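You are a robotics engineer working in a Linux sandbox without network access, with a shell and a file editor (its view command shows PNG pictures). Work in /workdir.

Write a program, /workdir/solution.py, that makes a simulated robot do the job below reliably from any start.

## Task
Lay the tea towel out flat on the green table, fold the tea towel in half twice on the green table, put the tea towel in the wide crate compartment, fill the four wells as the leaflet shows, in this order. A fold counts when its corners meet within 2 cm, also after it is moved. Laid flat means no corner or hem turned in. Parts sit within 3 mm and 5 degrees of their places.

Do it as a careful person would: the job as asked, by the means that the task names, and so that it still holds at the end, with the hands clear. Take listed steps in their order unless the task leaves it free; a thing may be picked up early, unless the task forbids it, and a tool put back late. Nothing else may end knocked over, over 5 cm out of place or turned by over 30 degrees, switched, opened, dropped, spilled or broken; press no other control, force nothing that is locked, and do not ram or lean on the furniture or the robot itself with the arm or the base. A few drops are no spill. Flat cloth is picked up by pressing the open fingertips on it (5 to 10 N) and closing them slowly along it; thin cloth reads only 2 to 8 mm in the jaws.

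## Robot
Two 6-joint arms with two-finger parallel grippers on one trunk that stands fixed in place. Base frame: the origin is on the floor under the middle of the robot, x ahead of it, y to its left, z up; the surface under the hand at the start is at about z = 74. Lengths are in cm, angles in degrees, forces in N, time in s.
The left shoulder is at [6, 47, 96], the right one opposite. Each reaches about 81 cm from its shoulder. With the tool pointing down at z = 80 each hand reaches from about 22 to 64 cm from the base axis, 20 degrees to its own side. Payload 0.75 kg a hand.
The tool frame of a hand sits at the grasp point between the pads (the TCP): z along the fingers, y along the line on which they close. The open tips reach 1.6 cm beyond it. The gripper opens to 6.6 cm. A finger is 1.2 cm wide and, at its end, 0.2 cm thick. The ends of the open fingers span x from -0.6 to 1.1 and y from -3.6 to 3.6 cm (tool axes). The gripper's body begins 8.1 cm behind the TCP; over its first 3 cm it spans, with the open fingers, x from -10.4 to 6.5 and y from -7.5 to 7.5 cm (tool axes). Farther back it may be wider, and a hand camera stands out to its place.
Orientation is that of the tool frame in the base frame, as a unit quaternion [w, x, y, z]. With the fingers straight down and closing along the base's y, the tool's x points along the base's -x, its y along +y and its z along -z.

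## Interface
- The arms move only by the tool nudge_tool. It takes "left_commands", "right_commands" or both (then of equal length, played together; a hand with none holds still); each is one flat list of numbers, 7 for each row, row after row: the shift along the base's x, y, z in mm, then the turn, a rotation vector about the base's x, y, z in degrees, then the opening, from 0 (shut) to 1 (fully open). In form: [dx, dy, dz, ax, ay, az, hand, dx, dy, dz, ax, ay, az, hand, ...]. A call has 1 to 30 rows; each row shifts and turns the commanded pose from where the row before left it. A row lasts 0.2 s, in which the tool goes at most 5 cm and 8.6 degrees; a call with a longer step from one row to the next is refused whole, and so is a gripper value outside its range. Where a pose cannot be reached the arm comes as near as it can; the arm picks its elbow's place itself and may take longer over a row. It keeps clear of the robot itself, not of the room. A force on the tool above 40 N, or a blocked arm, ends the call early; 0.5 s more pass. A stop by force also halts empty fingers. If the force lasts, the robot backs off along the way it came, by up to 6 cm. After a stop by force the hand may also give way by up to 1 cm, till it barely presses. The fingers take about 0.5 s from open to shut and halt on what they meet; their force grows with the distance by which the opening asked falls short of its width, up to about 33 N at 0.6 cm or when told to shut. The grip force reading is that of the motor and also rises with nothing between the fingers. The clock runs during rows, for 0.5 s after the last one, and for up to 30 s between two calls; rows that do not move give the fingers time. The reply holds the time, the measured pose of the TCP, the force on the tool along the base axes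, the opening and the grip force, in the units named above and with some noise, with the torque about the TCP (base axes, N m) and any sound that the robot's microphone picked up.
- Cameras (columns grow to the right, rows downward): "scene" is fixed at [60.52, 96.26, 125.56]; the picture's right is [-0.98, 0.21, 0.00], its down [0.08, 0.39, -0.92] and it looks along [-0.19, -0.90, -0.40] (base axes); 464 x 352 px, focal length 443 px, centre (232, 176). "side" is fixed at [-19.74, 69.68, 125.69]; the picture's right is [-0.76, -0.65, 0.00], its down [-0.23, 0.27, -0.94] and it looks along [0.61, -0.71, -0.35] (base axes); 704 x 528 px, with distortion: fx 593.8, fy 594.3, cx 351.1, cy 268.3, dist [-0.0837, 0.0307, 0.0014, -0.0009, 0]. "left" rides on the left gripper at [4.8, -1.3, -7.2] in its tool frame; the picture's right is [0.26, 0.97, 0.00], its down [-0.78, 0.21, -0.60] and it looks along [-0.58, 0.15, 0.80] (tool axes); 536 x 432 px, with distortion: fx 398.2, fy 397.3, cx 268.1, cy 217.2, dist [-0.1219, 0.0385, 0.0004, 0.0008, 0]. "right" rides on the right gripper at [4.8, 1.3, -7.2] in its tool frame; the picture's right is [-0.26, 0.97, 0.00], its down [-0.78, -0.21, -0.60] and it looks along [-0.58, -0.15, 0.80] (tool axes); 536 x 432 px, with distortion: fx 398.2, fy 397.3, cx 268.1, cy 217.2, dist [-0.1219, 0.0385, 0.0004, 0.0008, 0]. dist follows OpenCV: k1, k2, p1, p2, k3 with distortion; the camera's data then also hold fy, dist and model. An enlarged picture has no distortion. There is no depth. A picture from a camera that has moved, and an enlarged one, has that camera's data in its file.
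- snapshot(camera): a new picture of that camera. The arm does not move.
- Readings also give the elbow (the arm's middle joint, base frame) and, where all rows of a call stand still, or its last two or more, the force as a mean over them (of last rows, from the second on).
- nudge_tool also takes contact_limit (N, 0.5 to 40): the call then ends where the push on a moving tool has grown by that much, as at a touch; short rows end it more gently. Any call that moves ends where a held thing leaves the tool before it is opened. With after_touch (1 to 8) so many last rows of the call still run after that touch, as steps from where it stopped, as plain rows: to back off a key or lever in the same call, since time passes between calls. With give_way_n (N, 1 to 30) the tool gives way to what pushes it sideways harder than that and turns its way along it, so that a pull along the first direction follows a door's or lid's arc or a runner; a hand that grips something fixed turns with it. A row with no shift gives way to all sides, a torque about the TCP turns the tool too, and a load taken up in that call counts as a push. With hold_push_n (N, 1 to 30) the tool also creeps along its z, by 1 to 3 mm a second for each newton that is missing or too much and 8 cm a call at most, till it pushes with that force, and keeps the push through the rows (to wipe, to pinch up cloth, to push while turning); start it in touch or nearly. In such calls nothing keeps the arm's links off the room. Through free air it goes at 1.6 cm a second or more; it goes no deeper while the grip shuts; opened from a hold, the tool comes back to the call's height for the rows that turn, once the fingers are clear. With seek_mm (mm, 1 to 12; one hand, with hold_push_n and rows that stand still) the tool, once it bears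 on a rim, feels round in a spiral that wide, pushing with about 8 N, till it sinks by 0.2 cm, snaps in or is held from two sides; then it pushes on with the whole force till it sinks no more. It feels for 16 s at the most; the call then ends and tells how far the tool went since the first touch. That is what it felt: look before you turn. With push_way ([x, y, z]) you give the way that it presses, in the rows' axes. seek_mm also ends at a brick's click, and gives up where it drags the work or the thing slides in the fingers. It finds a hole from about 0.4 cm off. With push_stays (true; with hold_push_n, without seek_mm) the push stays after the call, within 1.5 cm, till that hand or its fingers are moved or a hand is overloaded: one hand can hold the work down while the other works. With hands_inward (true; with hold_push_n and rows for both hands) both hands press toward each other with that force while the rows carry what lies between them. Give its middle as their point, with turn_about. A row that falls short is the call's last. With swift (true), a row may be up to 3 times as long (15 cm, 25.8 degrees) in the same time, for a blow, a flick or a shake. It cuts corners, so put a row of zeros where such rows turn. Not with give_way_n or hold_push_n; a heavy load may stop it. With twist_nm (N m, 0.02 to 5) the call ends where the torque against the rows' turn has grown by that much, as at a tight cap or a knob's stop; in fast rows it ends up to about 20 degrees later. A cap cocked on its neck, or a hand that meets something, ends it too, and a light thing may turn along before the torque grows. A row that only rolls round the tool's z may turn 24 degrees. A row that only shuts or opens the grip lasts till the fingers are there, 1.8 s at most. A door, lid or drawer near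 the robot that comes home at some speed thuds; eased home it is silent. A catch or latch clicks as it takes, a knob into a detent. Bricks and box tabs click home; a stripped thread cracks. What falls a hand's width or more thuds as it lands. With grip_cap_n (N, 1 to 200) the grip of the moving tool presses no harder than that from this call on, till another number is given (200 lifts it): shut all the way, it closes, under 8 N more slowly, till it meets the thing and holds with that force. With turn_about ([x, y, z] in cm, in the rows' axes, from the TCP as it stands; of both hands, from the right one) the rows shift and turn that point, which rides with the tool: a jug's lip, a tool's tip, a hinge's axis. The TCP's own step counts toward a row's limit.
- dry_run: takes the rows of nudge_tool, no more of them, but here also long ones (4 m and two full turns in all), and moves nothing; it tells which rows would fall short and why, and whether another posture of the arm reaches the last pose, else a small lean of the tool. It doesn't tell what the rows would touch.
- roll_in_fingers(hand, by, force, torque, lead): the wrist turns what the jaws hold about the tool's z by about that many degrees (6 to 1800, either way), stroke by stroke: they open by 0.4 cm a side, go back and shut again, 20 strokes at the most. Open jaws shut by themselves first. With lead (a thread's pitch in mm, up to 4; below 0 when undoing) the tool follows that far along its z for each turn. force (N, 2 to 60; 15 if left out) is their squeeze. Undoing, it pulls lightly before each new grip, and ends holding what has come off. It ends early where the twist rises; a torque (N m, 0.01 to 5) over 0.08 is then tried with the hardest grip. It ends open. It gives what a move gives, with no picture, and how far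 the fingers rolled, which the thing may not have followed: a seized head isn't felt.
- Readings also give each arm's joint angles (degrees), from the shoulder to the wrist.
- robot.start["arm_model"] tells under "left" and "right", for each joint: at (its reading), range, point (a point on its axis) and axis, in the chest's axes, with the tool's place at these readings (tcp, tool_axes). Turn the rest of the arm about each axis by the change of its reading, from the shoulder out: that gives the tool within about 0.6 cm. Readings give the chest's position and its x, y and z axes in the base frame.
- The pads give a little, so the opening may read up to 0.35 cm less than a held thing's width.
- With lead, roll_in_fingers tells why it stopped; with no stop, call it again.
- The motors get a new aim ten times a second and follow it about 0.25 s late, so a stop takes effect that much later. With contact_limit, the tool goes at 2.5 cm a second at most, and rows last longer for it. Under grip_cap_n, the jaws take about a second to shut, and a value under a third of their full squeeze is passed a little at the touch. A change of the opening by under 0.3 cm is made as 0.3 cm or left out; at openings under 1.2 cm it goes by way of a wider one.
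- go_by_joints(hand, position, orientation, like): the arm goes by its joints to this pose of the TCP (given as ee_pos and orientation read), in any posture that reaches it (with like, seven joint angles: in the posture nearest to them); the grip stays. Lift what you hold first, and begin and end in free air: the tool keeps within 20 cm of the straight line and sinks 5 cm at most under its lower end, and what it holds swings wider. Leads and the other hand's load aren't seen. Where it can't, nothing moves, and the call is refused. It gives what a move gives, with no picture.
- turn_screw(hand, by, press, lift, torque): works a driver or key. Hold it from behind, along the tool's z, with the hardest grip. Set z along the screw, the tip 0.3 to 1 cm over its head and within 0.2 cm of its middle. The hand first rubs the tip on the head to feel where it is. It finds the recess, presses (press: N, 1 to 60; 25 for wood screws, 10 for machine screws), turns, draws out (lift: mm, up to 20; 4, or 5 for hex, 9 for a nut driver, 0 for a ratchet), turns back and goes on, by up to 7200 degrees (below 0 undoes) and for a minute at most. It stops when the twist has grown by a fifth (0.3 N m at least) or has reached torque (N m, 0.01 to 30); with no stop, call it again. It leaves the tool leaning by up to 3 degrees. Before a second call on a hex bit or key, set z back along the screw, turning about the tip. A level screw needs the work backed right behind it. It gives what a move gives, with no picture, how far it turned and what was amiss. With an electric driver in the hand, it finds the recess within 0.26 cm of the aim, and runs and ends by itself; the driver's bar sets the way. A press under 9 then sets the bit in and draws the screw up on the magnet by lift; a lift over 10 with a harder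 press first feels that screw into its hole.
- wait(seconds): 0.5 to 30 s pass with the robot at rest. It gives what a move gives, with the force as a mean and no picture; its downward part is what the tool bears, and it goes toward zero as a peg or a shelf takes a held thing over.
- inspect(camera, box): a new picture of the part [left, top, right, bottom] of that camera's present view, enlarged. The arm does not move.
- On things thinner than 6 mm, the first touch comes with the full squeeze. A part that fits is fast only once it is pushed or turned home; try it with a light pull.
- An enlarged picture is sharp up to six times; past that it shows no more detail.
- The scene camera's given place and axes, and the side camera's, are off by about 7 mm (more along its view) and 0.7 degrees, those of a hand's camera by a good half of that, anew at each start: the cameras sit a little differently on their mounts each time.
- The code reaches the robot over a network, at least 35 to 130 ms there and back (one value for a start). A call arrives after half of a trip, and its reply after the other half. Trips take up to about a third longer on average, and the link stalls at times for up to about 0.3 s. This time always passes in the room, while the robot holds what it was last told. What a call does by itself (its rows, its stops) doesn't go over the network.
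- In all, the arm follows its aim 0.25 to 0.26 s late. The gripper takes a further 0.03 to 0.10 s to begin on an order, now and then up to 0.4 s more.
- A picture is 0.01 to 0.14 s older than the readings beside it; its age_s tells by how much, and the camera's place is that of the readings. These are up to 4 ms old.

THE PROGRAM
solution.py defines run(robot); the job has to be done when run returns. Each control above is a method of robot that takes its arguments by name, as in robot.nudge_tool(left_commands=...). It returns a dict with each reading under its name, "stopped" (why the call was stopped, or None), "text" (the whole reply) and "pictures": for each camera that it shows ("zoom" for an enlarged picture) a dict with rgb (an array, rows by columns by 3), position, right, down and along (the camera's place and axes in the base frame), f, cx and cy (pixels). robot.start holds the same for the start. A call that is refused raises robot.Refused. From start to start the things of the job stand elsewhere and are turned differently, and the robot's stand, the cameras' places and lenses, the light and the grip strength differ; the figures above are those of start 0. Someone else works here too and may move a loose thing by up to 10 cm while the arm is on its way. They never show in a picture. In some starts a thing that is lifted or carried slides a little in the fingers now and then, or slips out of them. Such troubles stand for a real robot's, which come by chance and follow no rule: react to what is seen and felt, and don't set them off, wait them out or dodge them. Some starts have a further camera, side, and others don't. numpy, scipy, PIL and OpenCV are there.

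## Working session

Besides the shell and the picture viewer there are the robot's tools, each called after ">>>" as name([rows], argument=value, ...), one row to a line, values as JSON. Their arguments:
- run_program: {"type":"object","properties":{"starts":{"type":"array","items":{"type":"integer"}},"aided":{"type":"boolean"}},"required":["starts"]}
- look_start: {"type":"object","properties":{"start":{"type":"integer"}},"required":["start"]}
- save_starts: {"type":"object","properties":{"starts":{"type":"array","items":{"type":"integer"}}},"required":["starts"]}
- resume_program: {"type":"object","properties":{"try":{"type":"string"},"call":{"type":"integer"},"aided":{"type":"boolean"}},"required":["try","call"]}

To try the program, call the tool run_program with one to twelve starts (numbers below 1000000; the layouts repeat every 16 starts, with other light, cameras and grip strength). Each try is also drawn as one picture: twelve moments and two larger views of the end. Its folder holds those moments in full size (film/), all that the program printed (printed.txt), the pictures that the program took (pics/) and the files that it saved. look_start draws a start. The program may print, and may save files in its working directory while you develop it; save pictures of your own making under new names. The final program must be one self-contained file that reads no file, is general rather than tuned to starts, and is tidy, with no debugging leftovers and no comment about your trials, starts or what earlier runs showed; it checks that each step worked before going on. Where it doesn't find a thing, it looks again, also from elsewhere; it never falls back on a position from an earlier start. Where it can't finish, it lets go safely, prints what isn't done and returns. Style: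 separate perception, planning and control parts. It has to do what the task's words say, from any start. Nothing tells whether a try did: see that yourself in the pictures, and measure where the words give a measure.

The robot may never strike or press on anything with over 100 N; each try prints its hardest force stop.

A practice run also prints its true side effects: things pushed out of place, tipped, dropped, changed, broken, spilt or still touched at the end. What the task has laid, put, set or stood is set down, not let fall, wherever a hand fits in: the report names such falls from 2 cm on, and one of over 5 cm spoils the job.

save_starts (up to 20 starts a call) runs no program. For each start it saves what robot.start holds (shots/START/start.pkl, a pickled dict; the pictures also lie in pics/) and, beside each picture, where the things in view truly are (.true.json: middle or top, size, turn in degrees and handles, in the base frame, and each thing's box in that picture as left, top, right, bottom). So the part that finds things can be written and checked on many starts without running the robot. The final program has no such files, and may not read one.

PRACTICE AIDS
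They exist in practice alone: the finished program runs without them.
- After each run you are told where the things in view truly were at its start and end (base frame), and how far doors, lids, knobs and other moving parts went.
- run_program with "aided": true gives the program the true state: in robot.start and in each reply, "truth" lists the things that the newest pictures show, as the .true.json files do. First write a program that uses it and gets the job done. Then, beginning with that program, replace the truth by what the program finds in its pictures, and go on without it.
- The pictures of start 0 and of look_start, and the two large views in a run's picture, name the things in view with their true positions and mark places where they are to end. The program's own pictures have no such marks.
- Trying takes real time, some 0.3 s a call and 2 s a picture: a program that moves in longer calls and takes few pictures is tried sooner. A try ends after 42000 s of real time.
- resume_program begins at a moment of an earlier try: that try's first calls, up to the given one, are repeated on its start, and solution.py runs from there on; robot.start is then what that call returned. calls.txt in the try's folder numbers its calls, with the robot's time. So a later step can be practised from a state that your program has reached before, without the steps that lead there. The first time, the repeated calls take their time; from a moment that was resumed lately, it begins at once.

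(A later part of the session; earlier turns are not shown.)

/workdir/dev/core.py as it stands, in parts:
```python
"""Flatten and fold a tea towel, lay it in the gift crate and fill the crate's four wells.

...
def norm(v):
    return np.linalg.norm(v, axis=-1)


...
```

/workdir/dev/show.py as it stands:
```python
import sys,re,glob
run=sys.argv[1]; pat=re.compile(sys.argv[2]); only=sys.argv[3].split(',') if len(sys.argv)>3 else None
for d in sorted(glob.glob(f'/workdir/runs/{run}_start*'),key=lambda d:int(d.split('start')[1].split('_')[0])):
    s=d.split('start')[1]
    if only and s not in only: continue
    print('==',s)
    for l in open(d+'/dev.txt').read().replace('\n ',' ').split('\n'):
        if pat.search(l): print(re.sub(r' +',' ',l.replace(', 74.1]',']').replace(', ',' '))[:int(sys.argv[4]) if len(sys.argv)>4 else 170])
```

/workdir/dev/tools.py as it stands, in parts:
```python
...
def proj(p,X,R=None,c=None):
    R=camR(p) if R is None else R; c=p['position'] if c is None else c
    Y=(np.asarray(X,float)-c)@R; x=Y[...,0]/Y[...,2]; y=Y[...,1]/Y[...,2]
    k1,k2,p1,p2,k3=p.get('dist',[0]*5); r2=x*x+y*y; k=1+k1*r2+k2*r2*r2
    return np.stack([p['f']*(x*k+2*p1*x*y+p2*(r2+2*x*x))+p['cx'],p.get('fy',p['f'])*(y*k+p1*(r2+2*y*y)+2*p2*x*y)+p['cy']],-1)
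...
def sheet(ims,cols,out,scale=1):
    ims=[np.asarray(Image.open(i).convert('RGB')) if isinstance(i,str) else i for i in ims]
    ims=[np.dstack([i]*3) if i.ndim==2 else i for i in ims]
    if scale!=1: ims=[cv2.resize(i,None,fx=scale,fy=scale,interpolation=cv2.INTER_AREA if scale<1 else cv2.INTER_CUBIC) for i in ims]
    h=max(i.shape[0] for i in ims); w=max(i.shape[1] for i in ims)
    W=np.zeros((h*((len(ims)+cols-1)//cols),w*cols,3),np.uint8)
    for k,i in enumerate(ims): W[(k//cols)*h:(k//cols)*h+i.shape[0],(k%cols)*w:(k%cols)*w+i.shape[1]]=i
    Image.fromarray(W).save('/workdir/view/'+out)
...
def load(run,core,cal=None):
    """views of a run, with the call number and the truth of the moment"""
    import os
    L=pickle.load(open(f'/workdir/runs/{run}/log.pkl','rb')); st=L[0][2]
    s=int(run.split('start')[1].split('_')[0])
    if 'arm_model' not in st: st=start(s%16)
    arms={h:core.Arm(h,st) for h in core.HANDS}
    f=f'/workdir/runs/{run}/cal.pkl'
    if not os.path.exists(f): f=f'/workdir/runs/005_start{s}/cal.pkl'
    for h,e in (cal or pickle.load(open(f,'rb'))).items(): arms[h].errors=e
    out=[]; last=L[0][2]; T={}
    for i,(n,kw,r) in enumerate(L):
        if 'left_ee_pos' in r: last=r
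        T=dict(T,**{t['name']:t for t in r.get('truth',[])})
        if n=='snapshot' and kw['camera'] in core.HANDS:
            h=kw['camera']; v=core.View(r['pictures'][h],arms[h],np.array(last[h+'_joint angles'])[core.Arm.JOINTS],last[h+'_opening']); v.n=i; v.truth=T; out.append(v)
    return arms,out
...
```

View /workdir/view/a.png

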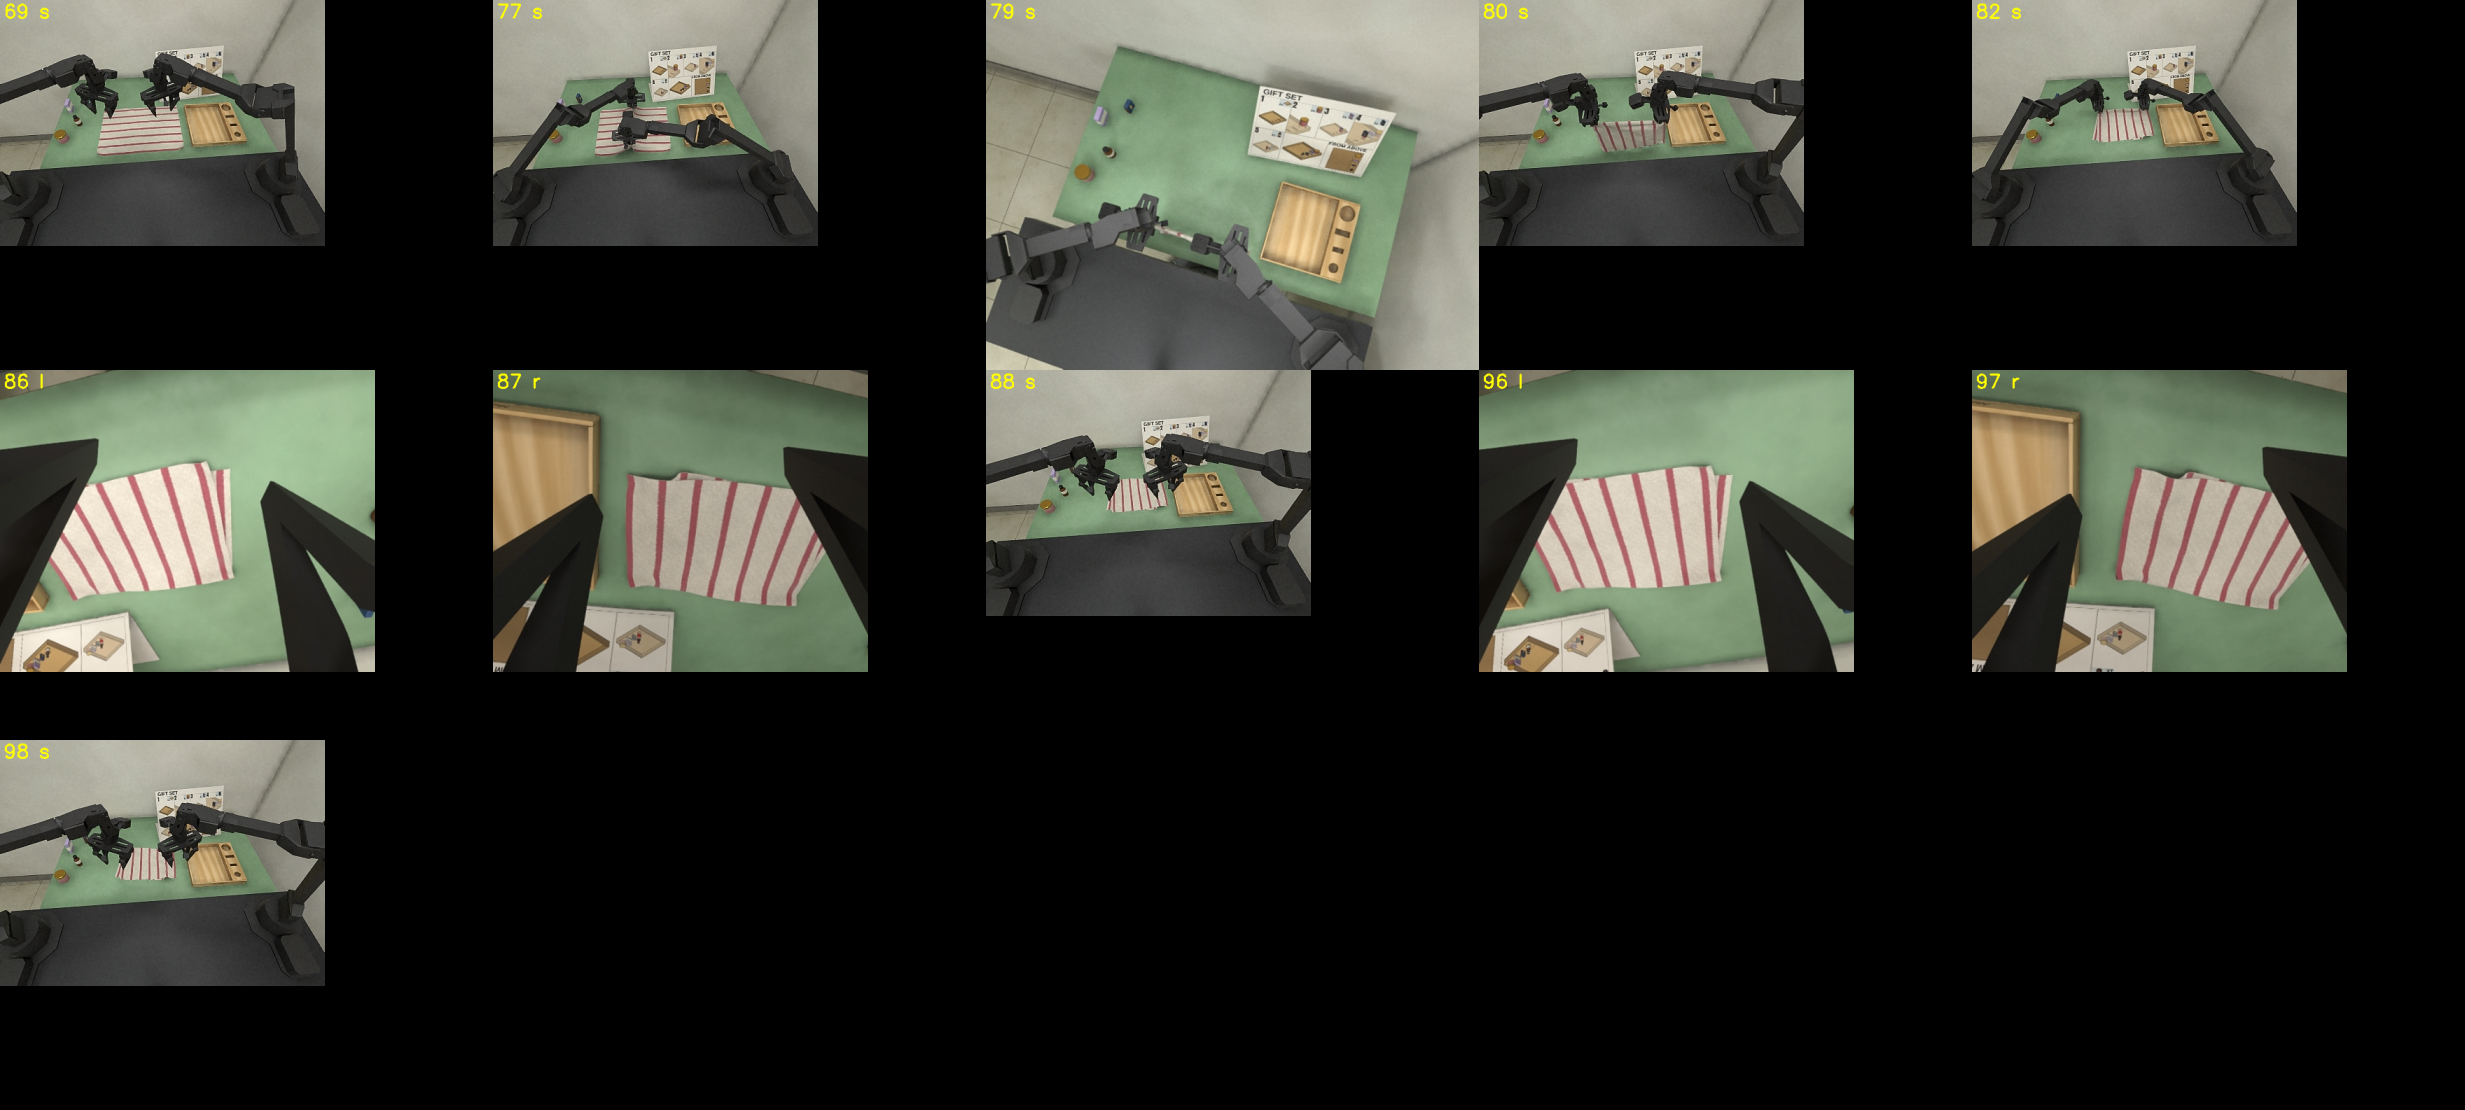

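```bash
cd /workdir/dev && python3 show.py 013 'lay[23]|gripped |hung|laid open' 3,51,21,69 140 | grep -v gripped2 | head -40; python3 - <<'E'
from tools import *
import re
ims=[]
for s in (3,51,21,69,37,83):
    L=pickle.load(open(f'/workdir/runs/013_start{s}/log.pkl','rb')); t=open(f'/workdir/runs/013_start{s}/dev.txt').read(); n=int(re.search(r'\[(\d+) [^\]]*\] hung open',t)[1])
    for i in (n-1,n):
        if L[i][0]!='snapshot': continue
        p=list(L[i][2]['pictures'].values())[0]; H=np.array(L[n][2]['truth'][0]['centre']); H=[x for x in L[n][2]['truth'] if x['name']=='tea towel'][0]; u=proj(p,H['centre']); d=np.linalg.norm(np.array(p['position'])-H['centre']); r=int(p['f']*22/d)
        im=cv2.getRectSubPix(np.ascontiguousarray(p['rgb']),(2*r,2*r),tuple(map(float,u))); im=cv2.resize(im,(400,400),interpolation=cv2.INTER_CUBIC); cv2.putText(im,str(s),(5,25),0,.8,(255,255,0),2); ims.append(im)
sheet(ims,5,'a.png')
E
```

```text
== 3
[46 96s 517r] laid open 0.95 top 76.5 [[58.4 -17.4] [29.1 -12.9 75.3] [28.8 26.8 76.2] [58.1 28.0]]
[52 104s 548r] lay2 open 0.97 top 75.5 [[58.4 -17.3] [27.9 -14.2] [28.1 27.9 75.5] [58.2 28.0]]
[63 128s 712r] laid open 0.98 top 77.7 [[58.4 -15.6] [29.2 -13.4 75.8] [29.1 27.7 77.7] [57.7 29.4]]
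[69 135s 741r] lay3 open 0.99 top 75.7 [[58.4 -15.6] [28.0 -14.5] [27.0 29.1 75.7] [57.7 29.4]]
[77 149s 809r] gripped open 0.89 top 79.8 [[57.5 -13.2] [26.9 -11.6] [26.6 26.7 75.5] [57.3 27.3]]
[80 155s 862r] hung open 0.07 top 99.2 [[29.7 17.2 75.9] [28.7 -12.8 76.4] [28.2 -15.9 78.7] [27.4 14.9 76.3]]
[82 160s 904r] laid open 0.47 top 77.7 [[35.6 18.4] [35.8 -10.9] [35.4 -15.8 74.4] [33.8 15.2]]
[127 228s 1339r] hung open 0.12 top 92.3 [[52.8 -12.5 75.7] [53.7 -12.4 78.2] [55.4 -15.6 78.5] [52.3 -12.6 79.0]]
[129 232s 1387r] laid open 0.26 top 77.9 [[44.2 -13.8] [43.8 -14.6] [46.3 -16.2 74.2] [39.1 -14.5 75.2]]
== 21
[44 94s 489r] laid open 0.97 top 78.3 [[57.2 -15.9] [28.1 -12.3 74.9] [28.0 27.4 78.3] [58.4 29.5 74.2]]
[50 101s 521r] lay2 open 0.99 top 75.6 [[57.2 -16.0] [26.5 -13.4] [27.2 30.2 75.5] [58.4 29.4 74.2]]
[58 114s 591r] gripped open 0.85 top 80.6 [[56.9 -12.3] [25.8 -9.4] [28.8 29.2 74.4] [60.0 25.6 74.2]]
[61 120s 647r] hung open 0.09 top 100.1 [[28.1 21.9 77.8] [27.7 -9.2 77.7] [27.0 -9.7 77.3] [26.1 21.3 79.2]]
[63 125s 687r] laid open 0.47 top 78.5 [[33.8 21.5] [35.2 -10.1 75.0] [34.1 -10.2 75.3] [34.8 21.2 74.3]]
[108 188s 1066r] hung open 0.14 top 107.7 [[34.4 -4.2] [24.2 -5.4 86.5] [26.6 7.9 106.5] [29.5 8.6 76.4]]
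[117 199s 1185r] laid open 0.27 top 78.3 [[36.8 -4.9] [40.8 -9.1 74.4] [36.2 -0.8 76.8] [37.7 7.7 74.3]]
== 51
[57 116s 677r] laid open 0.94 top 78.3 [[58.1 -15.2] [29.7 -13.0 75.4] [28.0 26.4 78.3] [55.7 29.6]]
[63 125s 714r] lay2 open 0.98 top 75.2 [[58.1 -15.2] [28.5 -14.5] [24.8 28.3] [55.7 29.6]]
[74 149s 864r] laid open 0.96 top 76.8 [[56.3 -17.7] [28.8 -13.0 75.3] [29.2 27.8 75.5] [57.2 27.1]]
[80 156s 895r] lay3 open 0.98 top 75.3 [[56.4 -18.0] [26.8 -15.2] [26.5 28.2 74.3] [57.0 27.0]]
[88 179s 1071r] gripped open 0.9 top 78.7 [[56.5 -15.9] [26.4 -13.7 74.3] [26.1 26.0 74.3] [56.8 24.9]]
[91 186s 1129r] hung open 0.08 top 99.1 [[55.8 20.7 78.4] [55.3 -7.8 77.2] [53.7 -11.6 76.0] [51.7 17.7 75.8]]
[93 190s 1178r] laid open 0.52 top 76.7 [[47.5 21.5] [48.1 -8.9 74.5] [47.9 -13.2 74.4] [49.5 16.8 75.0]]
== 69
[45 97s 558r] laid open 0.98 top 78.0 [[57.1 -14.9] [28.0 -12.4 74.4] [28.5 28.9 78.0] [57.5 29.9]]
[51 104s 591r] lay2 open 0.99 top 75.1 [[56.8 -14.8] [26.1 -12.5] [26.4 31.1] [57.5 29.9]]
[59 126s 733r] gripped open 0.89 top 78.4 [[57.6 -12.1] [26.6 -11.4] [25.5 28.5] [56.9 28.4]]
[62 133s 792r] hung open 0.08 top 98.3 [[55.0 22.3 77.4] [53.6 -6.7 75.8] [52.6 -10.9 75.4] [51.6 19.9 75.1]]
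[64 138s 836r] laid open 0.52 top 76.6 [[46.7 23.2] [48.2 -7.8 74.2] [47.3 -11.6] [48.8 19.4 75.3]]
```

View /workdir/view/a.png

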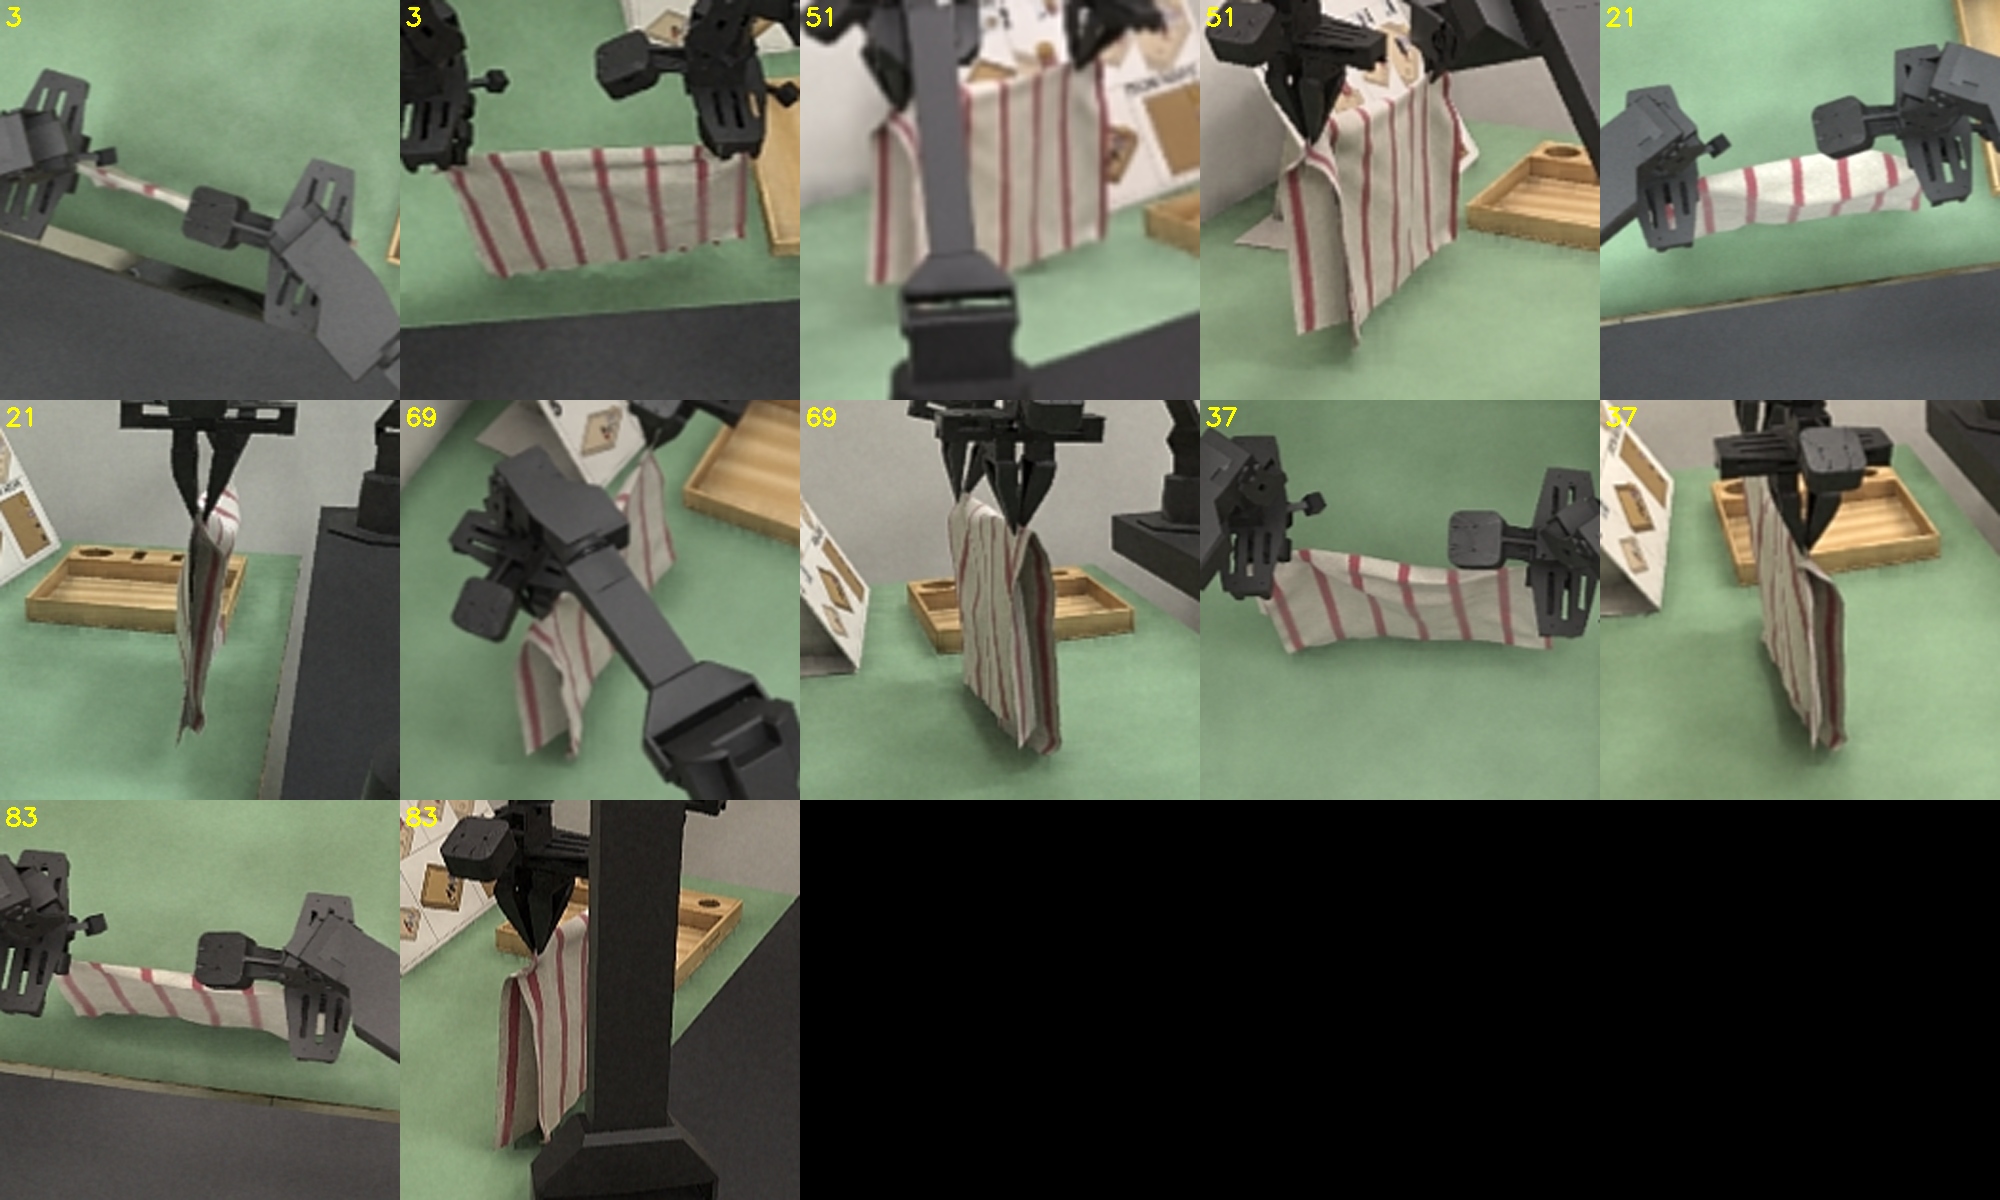

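```bash
cd /workdir/dev && python3 - <<'E'
from tools import *
import re,glob
for d in sorted(glob.glob('/workdir/runs/0*')):
    try: t=open(d+'/dev.txt').read()
    except: continue
    out=[]
    for tag,o,c in re.findall(r'\] (\w[\w ]*?) open ([\d.]+) top [\d.]+ (\[\[.*\]\])',t):
        C=np.array(eval(c))
        if float(o)>=.97 and C[:,2].max()<74.6:
            n=np.linalg.norm; out.append('%s d02-d13 %.1f s %s'%(tag,n(C[0]-C[2])-n(C[1]-C[3]),n(C-np.roll(C,-1,0),axis=1).round(1)))
    if out: print(d[14:],' | '.join(dict.fromkeys(out))[:230])
E
```

```text
010_start3 lay2 d02-d13 1.2 s [30.4 43.1 30.7 45. ] | after d02-d13 1.3 s [30.5 44.4 31.  45.4] | after d02-d13 0.4 s [29.7 44.6 31.  45.1] | after d02-d13 0.1 s [29.6 44.4 30.6 45.1] | after d02-d13 0.9 s [30.3 44.8 31.3 45.2] | after d02-d
010_start5 lay2 d02-d13 2.4 s [30.7 43.7 30.9 45.1] | after d02-d13 1.2 s [30.2 44.5 29.9 45.4] | after d02-d13 2.2 s [30.4 44.4 29.9 45.1] | after d02-d13 2.2 s [30.4 44.6 30.4 44.9] | after d02-d13 2.0 s [30.7 44.3 30.2 45.2] | after d02-d
011_start19 lay2 d02-d13 1.4 s [30.8 43.1 29.1 45.3]
011_start3 lay2 d02-d13 4.2 s [29.2 41.7 30.7 44.6]
011_start35 lay2 d02-d13 1.4 s [31.1 43.  30.7 44.9]
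011_start5 lay2 d02-d13 2.2 s [31.1 44.  31.1 44.9]
011_start51 lay2 d02-d13 1.3 s [30.7 42.8 30.5 45.1]
011_start69 lay2 d02-d13 2.4 s [30.7 43.9 30.9 44.7]
011_start83 lay2 d02-d13 1.1 s [31.1 42.2 30.6 45.2]
011_start85 lay2 d02-d13 1.8 s [30.5 43.9 31.5 45.3]
012_start19 lay2 d02-d13 1.6 s [31.  43.9 30.2 45. ]
012_start21 lay2 d02-d13 3.3 s [30.8 44.2 30.2 43.9]
012_start3 lay2 d02-d13 0.9 s [30.9 43.6 30.8 45.1]
012_start35 lay2 d02-d13 1.5 s [31.1 42.6 30.5 44.7]
012_start37 lay2 d02-d13 2.2 s [30.9 44.2 30.7 45.1]
012_start5 lay2 d02-d13 2.6 s [30.9 43.7 30.9 44.8]
012_start51 lay2 d02-d13 5.5 s [27.9 42.3 30.8 45.1]
012_start53 lay2 d02-d13 2.0 s [30.5 43.9 30.6 44.8]
013_start19 lay3 d02-d13 1.5 s [30.7 43.4 30.8 45.3]
013_start35 lay2 d02-d13 3.1 s [30.3 43.3 30.8 44.7] | lay3 d02-d13 2.7 s [30.4 42.9 30.2 45.1]
013_start37 lay2 d02-d13 1.8 s [30.9 44.5 31.4 45. ]
013_start51 lay2 d02-d13 3.0 s [29.6 43.  30.9 44.9] | lay3 d02-d13 3.1 s [29.7 43.4 30.5 45. ]
013_start53 lay2 d02-d13 2.2 s [30.7 43.6 31.1 45. ]
013_start67 lay2 d02-d13 2.8 s [30.6 43.4 30.2 45.2] | lay3 d02-d13 1.2 s [30.6 44.  30.  45.2]
013_start69 lay2 d02-d13 2.3 s [30.8 43.6 31.1 44.7]
013_start83 lay2 d02-d13 1.7 s [31.1 42.4 30.6 45.2] | lay3 d02-d13 1.1 s [30.6 43.3 30.6 45. ]
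013_start85 lay2 d02-d13 1.7 s [30.8 43.9 31.1 45.3]
```

```bash
cd /workdir; ls; ls src dev; wc -l src/* dev/*.py; ls runs | sed 's/_start.*//' | sort | uniq -c
```

```text
__pycache__
dev
pics
runs
shots
solution.py
src
start0
view
dev:
an1.py
build.sh
c0.py
c1.py
c2.py
c3.py
c4.py
c5.py
c6.py
c7.py
c8.py
cals.py
cals2.py
cl.py
cl2.py
core.py
crop.py
d2.pkl
devkit.py
e1.py
e10.py
e11.py
e2.py
e3.py
e4.py
e5.py
e6.py
e7.py
e8.py
e9.py
fake.py
lib0.py
mkcal.py
model.py
sh.py
show.py
t0.py
t1.py
t10.py
t2.py
t3.py
t4.py
t5.py
t6.py
t7.py
t8.py
t9.py
tools.py

src:
a_base.py
b_view.py
f_plan.py
g_rig.py
   178 src/a_base.py
   147 src/b_view.py
    29 src/f_plan.py
   139 src/g_rig.py
    10 dev/an1.py
    14 dev/c0.py
    50 dev/c1.py
    56 dev/c2.py
    10 dev/c3.py
    30 dev/c4.py
    46 dev/c5.py
    22 dev/c6.py
    26 dev/c7.py
    41 dev/c8.py
     2 dev/cals.py
     2 dev/cals2.py
   131 dev/cl.py
   115 dev/cl2.py
   493 dev/core.py
    11 dev/crop.py
    34 dev/devkit.py
    20 dev/e1.py
    96 dev/e10.py
    57 dev/e11.py
    25 dev/e2.py
    34 dev/e3.py
    98 dev/e4.py
    22 dev/e5.py
     6 dev/e6.py
    33 dev/e7.py
    48 dev/e8.py
    83 dev/e9.py
    22 dev/fake.py
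    94 dev/lib0.py
    10 dev/mkcal.py
     2 dev/model.py
     8 dev/sh.py
     8 dev/show.py
    13 dev/t0.py
    11 dev/t1.py
     5 dev/t10.py
    26 dev/t2.py
    27 dev/t3.py
    25 dev/t4.py
     5 dev/t5.py
    13 dev/t6.py
     7 dev/t7.py
    26 dev/t8.py
    11 dev/t9.py
    52 dev/tools.py
  2473 total
      1 002
      1 003
      3 004
     12 005
      3 006
      3 007
      1 008
      3 009
      3 010
     12 011
     12 012
     12 013
```

```bash
cd /workdir; cat src/a_base.py src/g_rig.py
```

```text
"""Flatten and fold a tea towel, lay it in the gift crate and fill the crate's four wells.

Lengths are in cm and angles in degrees, in the robot's base frame.  The file has five
parts: geometry, perception, planning, control, and the steps of the job.
"""
import itertools
import math
from collections import namedtuple
from functools import cached_property

import cv2
import numpy as np
from scipy import ndimage
from scipy.optimize import least_squares
from scipy.spatial.transform import Rotation

HANDS = ("left", "right")
TABLE_Z = 74.0
JAW_SPAN = 6.6
TIP_REACH = 1.6


class Failure(Exception):
    """A step cannot be done."""


# ======================================================================================
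# Geometry
# ======================================================================================

Pose = namedtuple("Pose", "p R")
UP = np.array([0.0, 0.0, 1.0])
TOOL_DOWN = np.diag([-1.0, 1.0, -1.0])


def unit(v):
    v = np.asarray(v, float)
    return v / (np.linalg.norm(v, axis=-1, keepdims=True) + 1e-12)


def norm(v):
    return np.linalg.norm(v, axis=-1)


def rot(axis, angle):
    """The turn about axis 0, 1 or 2."""
    c, s = math.cos(math.radians(angle)), math.sin(math.radians(angle))
    i, j = (axis + 1) % 3, (axis + 2) % 3
    R = np.eye(3)
    R[i, i], R[i, j], R[j, i], R[j, j] = c, -s, s, c
    return R


def turn_matrix(vector):
    return cv2.Rodrigues(np.radians(np.asarray(vector, float)))[0]


def turn_vector(R):
    return np.degrees(Rotation.from_matrix(R).as_rotvec())


def tool_axes(yaw=0.0, pitch=0.0, roll=0.0):
    """Fingers down and the camera facing along yaw; pitch leans the fingers that way."""
    return rot(2, yaw) @ rot(1, -pitch) @ rot(0, roll) @ TOOL_DOWN


def heading(v):
    return math.degrees(math.atan2(v[1], v[0]))


def along(angle):
    return np.array([math.cos(math.radians(angle)), math.sin(math.radians(angle))])


def across(v):
    return np.stack([-v[..., 1], v[..., 0]], -1)


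def wrap(angle, period=360.0):
    return (angle + period / 2) % period - period / 2


def at_height(xy, z):
    xy = np.asarray(xy, float)[..., :2]
    return np.concatenate([xy, np.broadcast_to(z, xy.shape[:-1])[..., None]], -1)


def blend(a, b, share):
    return Pose(a.p + (b.p - a.p) * share, turn_matrix(turn_vector(b.R @ a.R.T) * share) @ a.R)


def pose_gap(a, b, length, angle):
    """How many steps of that length and angle lie between two poses."""
    return max(norm(b.p - a.p) / length, norm(turn_vector(b.R @ a.R.T)) / angle)


def raised(pose, height):
    return Pose(pose.p + UP * height, pose.R)


class Arm:
    """One arm's kinematics, and how its true posture differs from the motors' readings."""

    JOINTS = [0, 1, 3, 4, 5, 6]
    FLANGE_TO_TOOL = np.array([[0.0, 0.0, 1.0], [0.0, 1.0, 0.0], [-1.0, 0.0, 0.0]])
    UPPER, ELBOW_CRANK, FOREARM, HAND = 30.594, 11.31, 30.0, 19.97
    FRICTION = np.array([0.30, 0.25, 0.28, 0.14, 0.08, 0.30])
    SOFTNESS = np.array([0.0, 0.18, 0.17, 1.1, 0.9, 0.0])
    # Joint offsets, the camera's turn and shift on its mount, and three joints' scale errors.
    ERROR_SPREAD = np.array([1.0, 1.0, 1.0, 2.5, 2.5, 2.5] + [0.35] * 3 + [0.3] * 3 + [0.25] * 3)

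    def __init__(self, hand, start):
        model = start["arm_model"][hand]
        self.hand = hand
        self.shoulder = np.add(model["point"][1], np.round(start["chest position"], 1))
        self.sign = np.array([-1.0, 1, 1, -1, 1, -1]) if hand == "left" else np.ones(6)
        self.low, self.high = np.array(model["range"], float)[self.JOINTS].T
        self.errors = np.zeros(len(self.ERROR_SPREAD))

    def links(self, q):
        """The axes of waist, forearm, wrist and flange, and the places of elbow and wrist."""
        q = q * self.sign
        waist = rot(2, q[0])
        elbow = self.shoulder + waist @ rot(1, q[1] + self.ELBOW_CRANK)[:, 2] * self.UPPER
        forearm = waist @ rot(1, q[1] + q[2] - 90)
        wrist = forearm @ rot(0, q[3])
        flange = wrist @ rot(1, q[4]) @ rot(0, q[5])
        return waist, forearm, wrist, flange, elbow, elbow + forearm[:, 0] * self.FOREARM

    def forward(self, q):
        flange, _, wrist = self.links(q)[3:]
        return Pose(wrist + flange[:, 0] * self.HAND, flange @ self.FLANGE_TO_TOOL)

    def inverse(self, pose, margin=0.0):
        """The elbow-up joint angles for a pose, or None if they lack this much room."""
        w = pose.p - pose.R[:, 2] * self.HAND - self.shoulder
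        d = norm(w)
        if not 12.0 < d < self.UPPER + self.FOREARM - 0.02:
            return None
        lift = math.acos((self.UPPER ** 2 + d * d - self.FOREARM ** 2) / (2 * self.UPPER * d))
        bend = math.acos((self.UPPER ** 2 + self.FOREARM ** 2 - d * d) / (2 * self.UPPER * self.FOREARM))
        q1 = heading(w)
        q2 = math.degrees(math.atan2(math.hypot(w[0], w[1]), w[2]) - lift) - self.ELBOW_CRANK
        q3 = 180 - math.degrees(bend) + self.ELBOW_CRANK
        N = (rot(2, q1) @ rot(1, q2 + q3 - 90)).T @ pose.R @ self.FLANGE_TO_TOOL.T
        wrist = np.degrees([math.atan2(N[1, 0], -N[2, 0]), math.acos(np.clip(N[0, 0], -1, 1)),
                            math.atan2(N[0, 1], N[0, 2])])
        q = np.r_[q1, q2, q3, wrist] * self.sign
        return q if self.room(q) >= margin else None

    def room(self, q):
        """How far the joints are from their ends, a straight elbow and a straight wrist."""
        return min((q - self.low).min(), (self.high - q).min(),
                   (q[2] - self.ELBOW_CRANK - 18) / 2, q[4] - 8)

    def offset(self, q, errors=None):
        """True joint angles less their readings."""
        errors = self.errors if errors is None else errors
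        scale = np.zeros(6)
        scale[[1, 2, 4]] = errors[12:15] * np.radians(q[[1, 2, 4]] - [20, 80, 80])
        return errors[:6] + scale

    def rest_error(self, q, direction, push=0.0):
        """How far each joint stops from its aim after moving in the given direction."""
        sag = self.sag(q, push)
        return sag - direction * (self.FRICTION + 0.35 * abs(sag))

    def sag(self, q, push=0.0):
        """How far each joint bends from its aim, with the fingertips pushing down by so many N."""
        waist, forearm, wrist, flange, elbow, centre = self.links(q)
        masses = [((self.shoulder + elbow) / 2, 0.8), ((elbow + centre) / 2, 0.75),
                  (centre + flange[:, 0] * 8 + flange[:, 2] * 1.5, 0.7),
                  (centre + flange[:, 0] * (self.HAND + TIP_REACH), -push / 9.81)]
        axes = [(self.shoulder, waist[:, 1], 0), (elbow, waist[:, 1], 1),
                (centre, forearm[:, 0], 2), (centre, wrist[:, 1], 2)]
        moments = [sum(kg * 0.0981 * ((c[0] - o[0]) * a[1] - (c[1] - o[1]) * a[0]) for c, kg in masses[i:])
                   for o, a, i in axes]
        return np.r_[0.0, moments, 0.0] * self.sign * self.SOFTNESS


# ======================================================================================
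# Control
# ======================================================================================

class Rig:
    """Moves the hands to true poses, making up for joint errors, sag and friction."""

    ROW_TIME = 0.2

    def __init__(self, robot):
        self.robot = robot
        self.reading = robot.start
        self.arms = {h: Arm(h, robot.start) for h in HANDS}
        self.width = {h: JAW_SPAN for h in HANDS}
        self.push = {h: 0.0 for h in HANDS}
        self.goal, self.aim, self.drag, self.pivot, self.unsure = {}, {}, {}, {}, {}
        for hand in HANDS:
            self.drag[hand] = np.zeros(6)
            self.resync(hand)

    # ---- readings

    def read_joints(self, hand):
        return np.array(self.reading[hand + "_joint angles"], float)[Arm.JOINTS]

    def joints(self, hand):
        q = self.read_joints(hand)
        return q + self.arms[hand].offset(q)

    def pose(self, hand):
        return self.arms[hand].forward(self.joints(hand))

    def opening(self, hand):
        return self.reading[hand + "_opening"]

    def force(self, hand):
        return np.array(self.reading[hand + "_force"], float)

    def look(self, hand):
        picture = self.robot.snapshot(camera=hand)["pictures"][hand]
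        return View(picture, self.arms[hand], self.read_joints(hand), self.opening(hand))

    # ---- moving

    def aim_for(self, hand, q):
        """The pose to ask for so that the joints come to rest at the true angles q."""
        arm = self.arms[hand]
        return arm.forward(q - arm.offset(q) - arm.rest_error(q, self.drag[hand], self.push[hand]))

    def resync(self, hand):
        """Take the motors' aim anew from where the hand rests."""
        self.goal[hand] = self.pivot[hand] = self.joints(hand)
        self.aim[hand] = self.aim_for(hand, self.goal[hand])
        self.unsure[hand] = False

    def target(self, hand):
        """The true pose that the hand was last sent to."""
        return self.arms[hand].forward(self.goal[hand])

    def next_row(self, hand, q, width, push):
        """The row that takes the hand on to the joint angles q."""
        self.push[hand] = push
        moved = q - self.pivot[hand]
        self.drag[hand] = np.where(abs(moved) > 0.2, np.sign(moved), self.drag[hand])
        self.pivot[hand] = np.where(moved * self.drag[hand] > 0, q, self.pivot[hand])
        before, after = self.aim[hand], self.aim_for(hand, q)
        after = blend(before, after, 1 / max(1.0, pose_gap(before, after, 4.9, 8.4)))
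        self.goal[hand], self.aim[hand], self.width[hand] = q, after, width
        return [*(after.p - before.p) * 10, *turn_vector(after.R @ before.R.T), min(1.0, width / JAW_SPAN)]

    def play(self, tracks, widths=None, pushes=None, **options):
        """Run rows of joint angles, jaw widths and downward pushes per hand; False if cut short."""
        count = max(len(track) for track in tracks.values())
        for first in range(0, count, 30):
            commands = {}
            for hand, track in tracks.items():
                columns = track, (widths or {}).get(hand, [self.width[hand]]), (pushes or {}).get(hand, [0.0])
                rows = [self.next_row(hand, *(column[min(i, len(column) - 1)] for column in columns))
                        for i in range(first, min(first + 30, count))]
                commands[hand + "_commands"] = [float(x) for row in rows for x in row]
            self.reading = self.robot.nudge_tool(**commands, **options)
            if self.reading["stopped"] or "out of reach" in self.reading["text"]:
                for hand in tracks:
                    self.resync(hand)
                    self.unsure[hand] = True
                return False
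        return True

    def track(self, hand, poses, counts, by_joints=False):
        """Joint angles row by row, from the hand's goal through the poses."""
        arm, track = self.arms[hand], []
        q, pose = self.goal[hand], self.target(hand)
        for goal, count in zip(poses, counts):
            end = arm.inverse(goal, -6)
            for share in np.arange(1, count + 1) / count:
                if by_joints and end is not None:
                    track.append(q + (end - q) * share)
                else:
                    track.append(arm.inverse(blend(pose, goal, share), -6))
            if any(step is None for step in track) or (by_joints and abs(end - q).max() > 200):
                raise Failure(f"the {hand} hand cannot reach {np.round(goal.p)}")
            q, pose = end, goal
        return track

    def move(self, paths, speed=15.0, widths=None, by_joints=False, ease=True, rest=0, **options):
        """Move the hands together through their poses (one or a list per hand), at speed cm/s."""
        paths = {h: [p] if isinstance(p, Pose) else list(p) for h, p in paths.items()}
        counts = np.max([[1 + int(pose_gap(a, b, 1.5, 4)) for a, b in zip([self.target(h)] + poses, poses)]
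                         for h, poses in paths.items()], axis=0)
        fine = {h: np.array([self.goal[h]] + self.track(h, poses, counts, by_joints)) for h, poses in paths.items()}
        step, rows = min(speed * self.ROW_TIME, 3.6), 1e-6
        for hand, joints in fine.items():
            poses = [self.arms[hand].forward(q) for q in joints]
            gaps = [pose_gap(a, b, step, min(6.5, 2 + 2 * step)) for a, b in zip(poses, poses[1:])]
            rows = np.maximum(rows, np.maximum(gaps, abs(np.diff(joints, axis=0)).max(1) / 11))
        clock = np.r_[0, np.cumsum(rows)]
        times = np.linspace(0, clock[-1], math.ceil(clock[-1]) + 1)
        times = np.r_[times[1:-1], times[-1] - times[1] * np.array([0.35, 0.08] * ease + [0] * (1 + rest))]
        tracks = {h: list(np.array([np.interp(times, clock, q) for q in joints.T]).T) for h, joints in fine.items()}
        return self.play(tracks, {h: [w] for h, w in (widths or {}).items()}, **options)

    def settle(self, hands, tolerance=0.15, tries=3):
        """Correct what the hands, in free air, are still off their goals."""
        for _ in range(tries):
            goals = {h: self.goal[h] for h in hands if norm(self.pose(h).p - self.target(h).p) > tolerance}
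            if not goals:
                return
            for hand in goals:
                self.resync(hand)
            self.play({h: [q, q] for h, q in goals.items()})

    def jaws(self, widths, rows=2, goals=None, **options):
        """Open or shut the jaws evenly over so many rows, while the hands go on to goals."""
        goals = {h: (goals or {}).get(h, raised(self.target(h), 0.02)) for h in widths}
        tracks = {h: self.track(h, [goals[h]], [rows + 1]) for h in widths}
        ramps = {h: np.linspace(self.width[h], w, rows + 1)[1:] for h, w in widths.items()}
        return self.play(tracks, ramps, **options)
```

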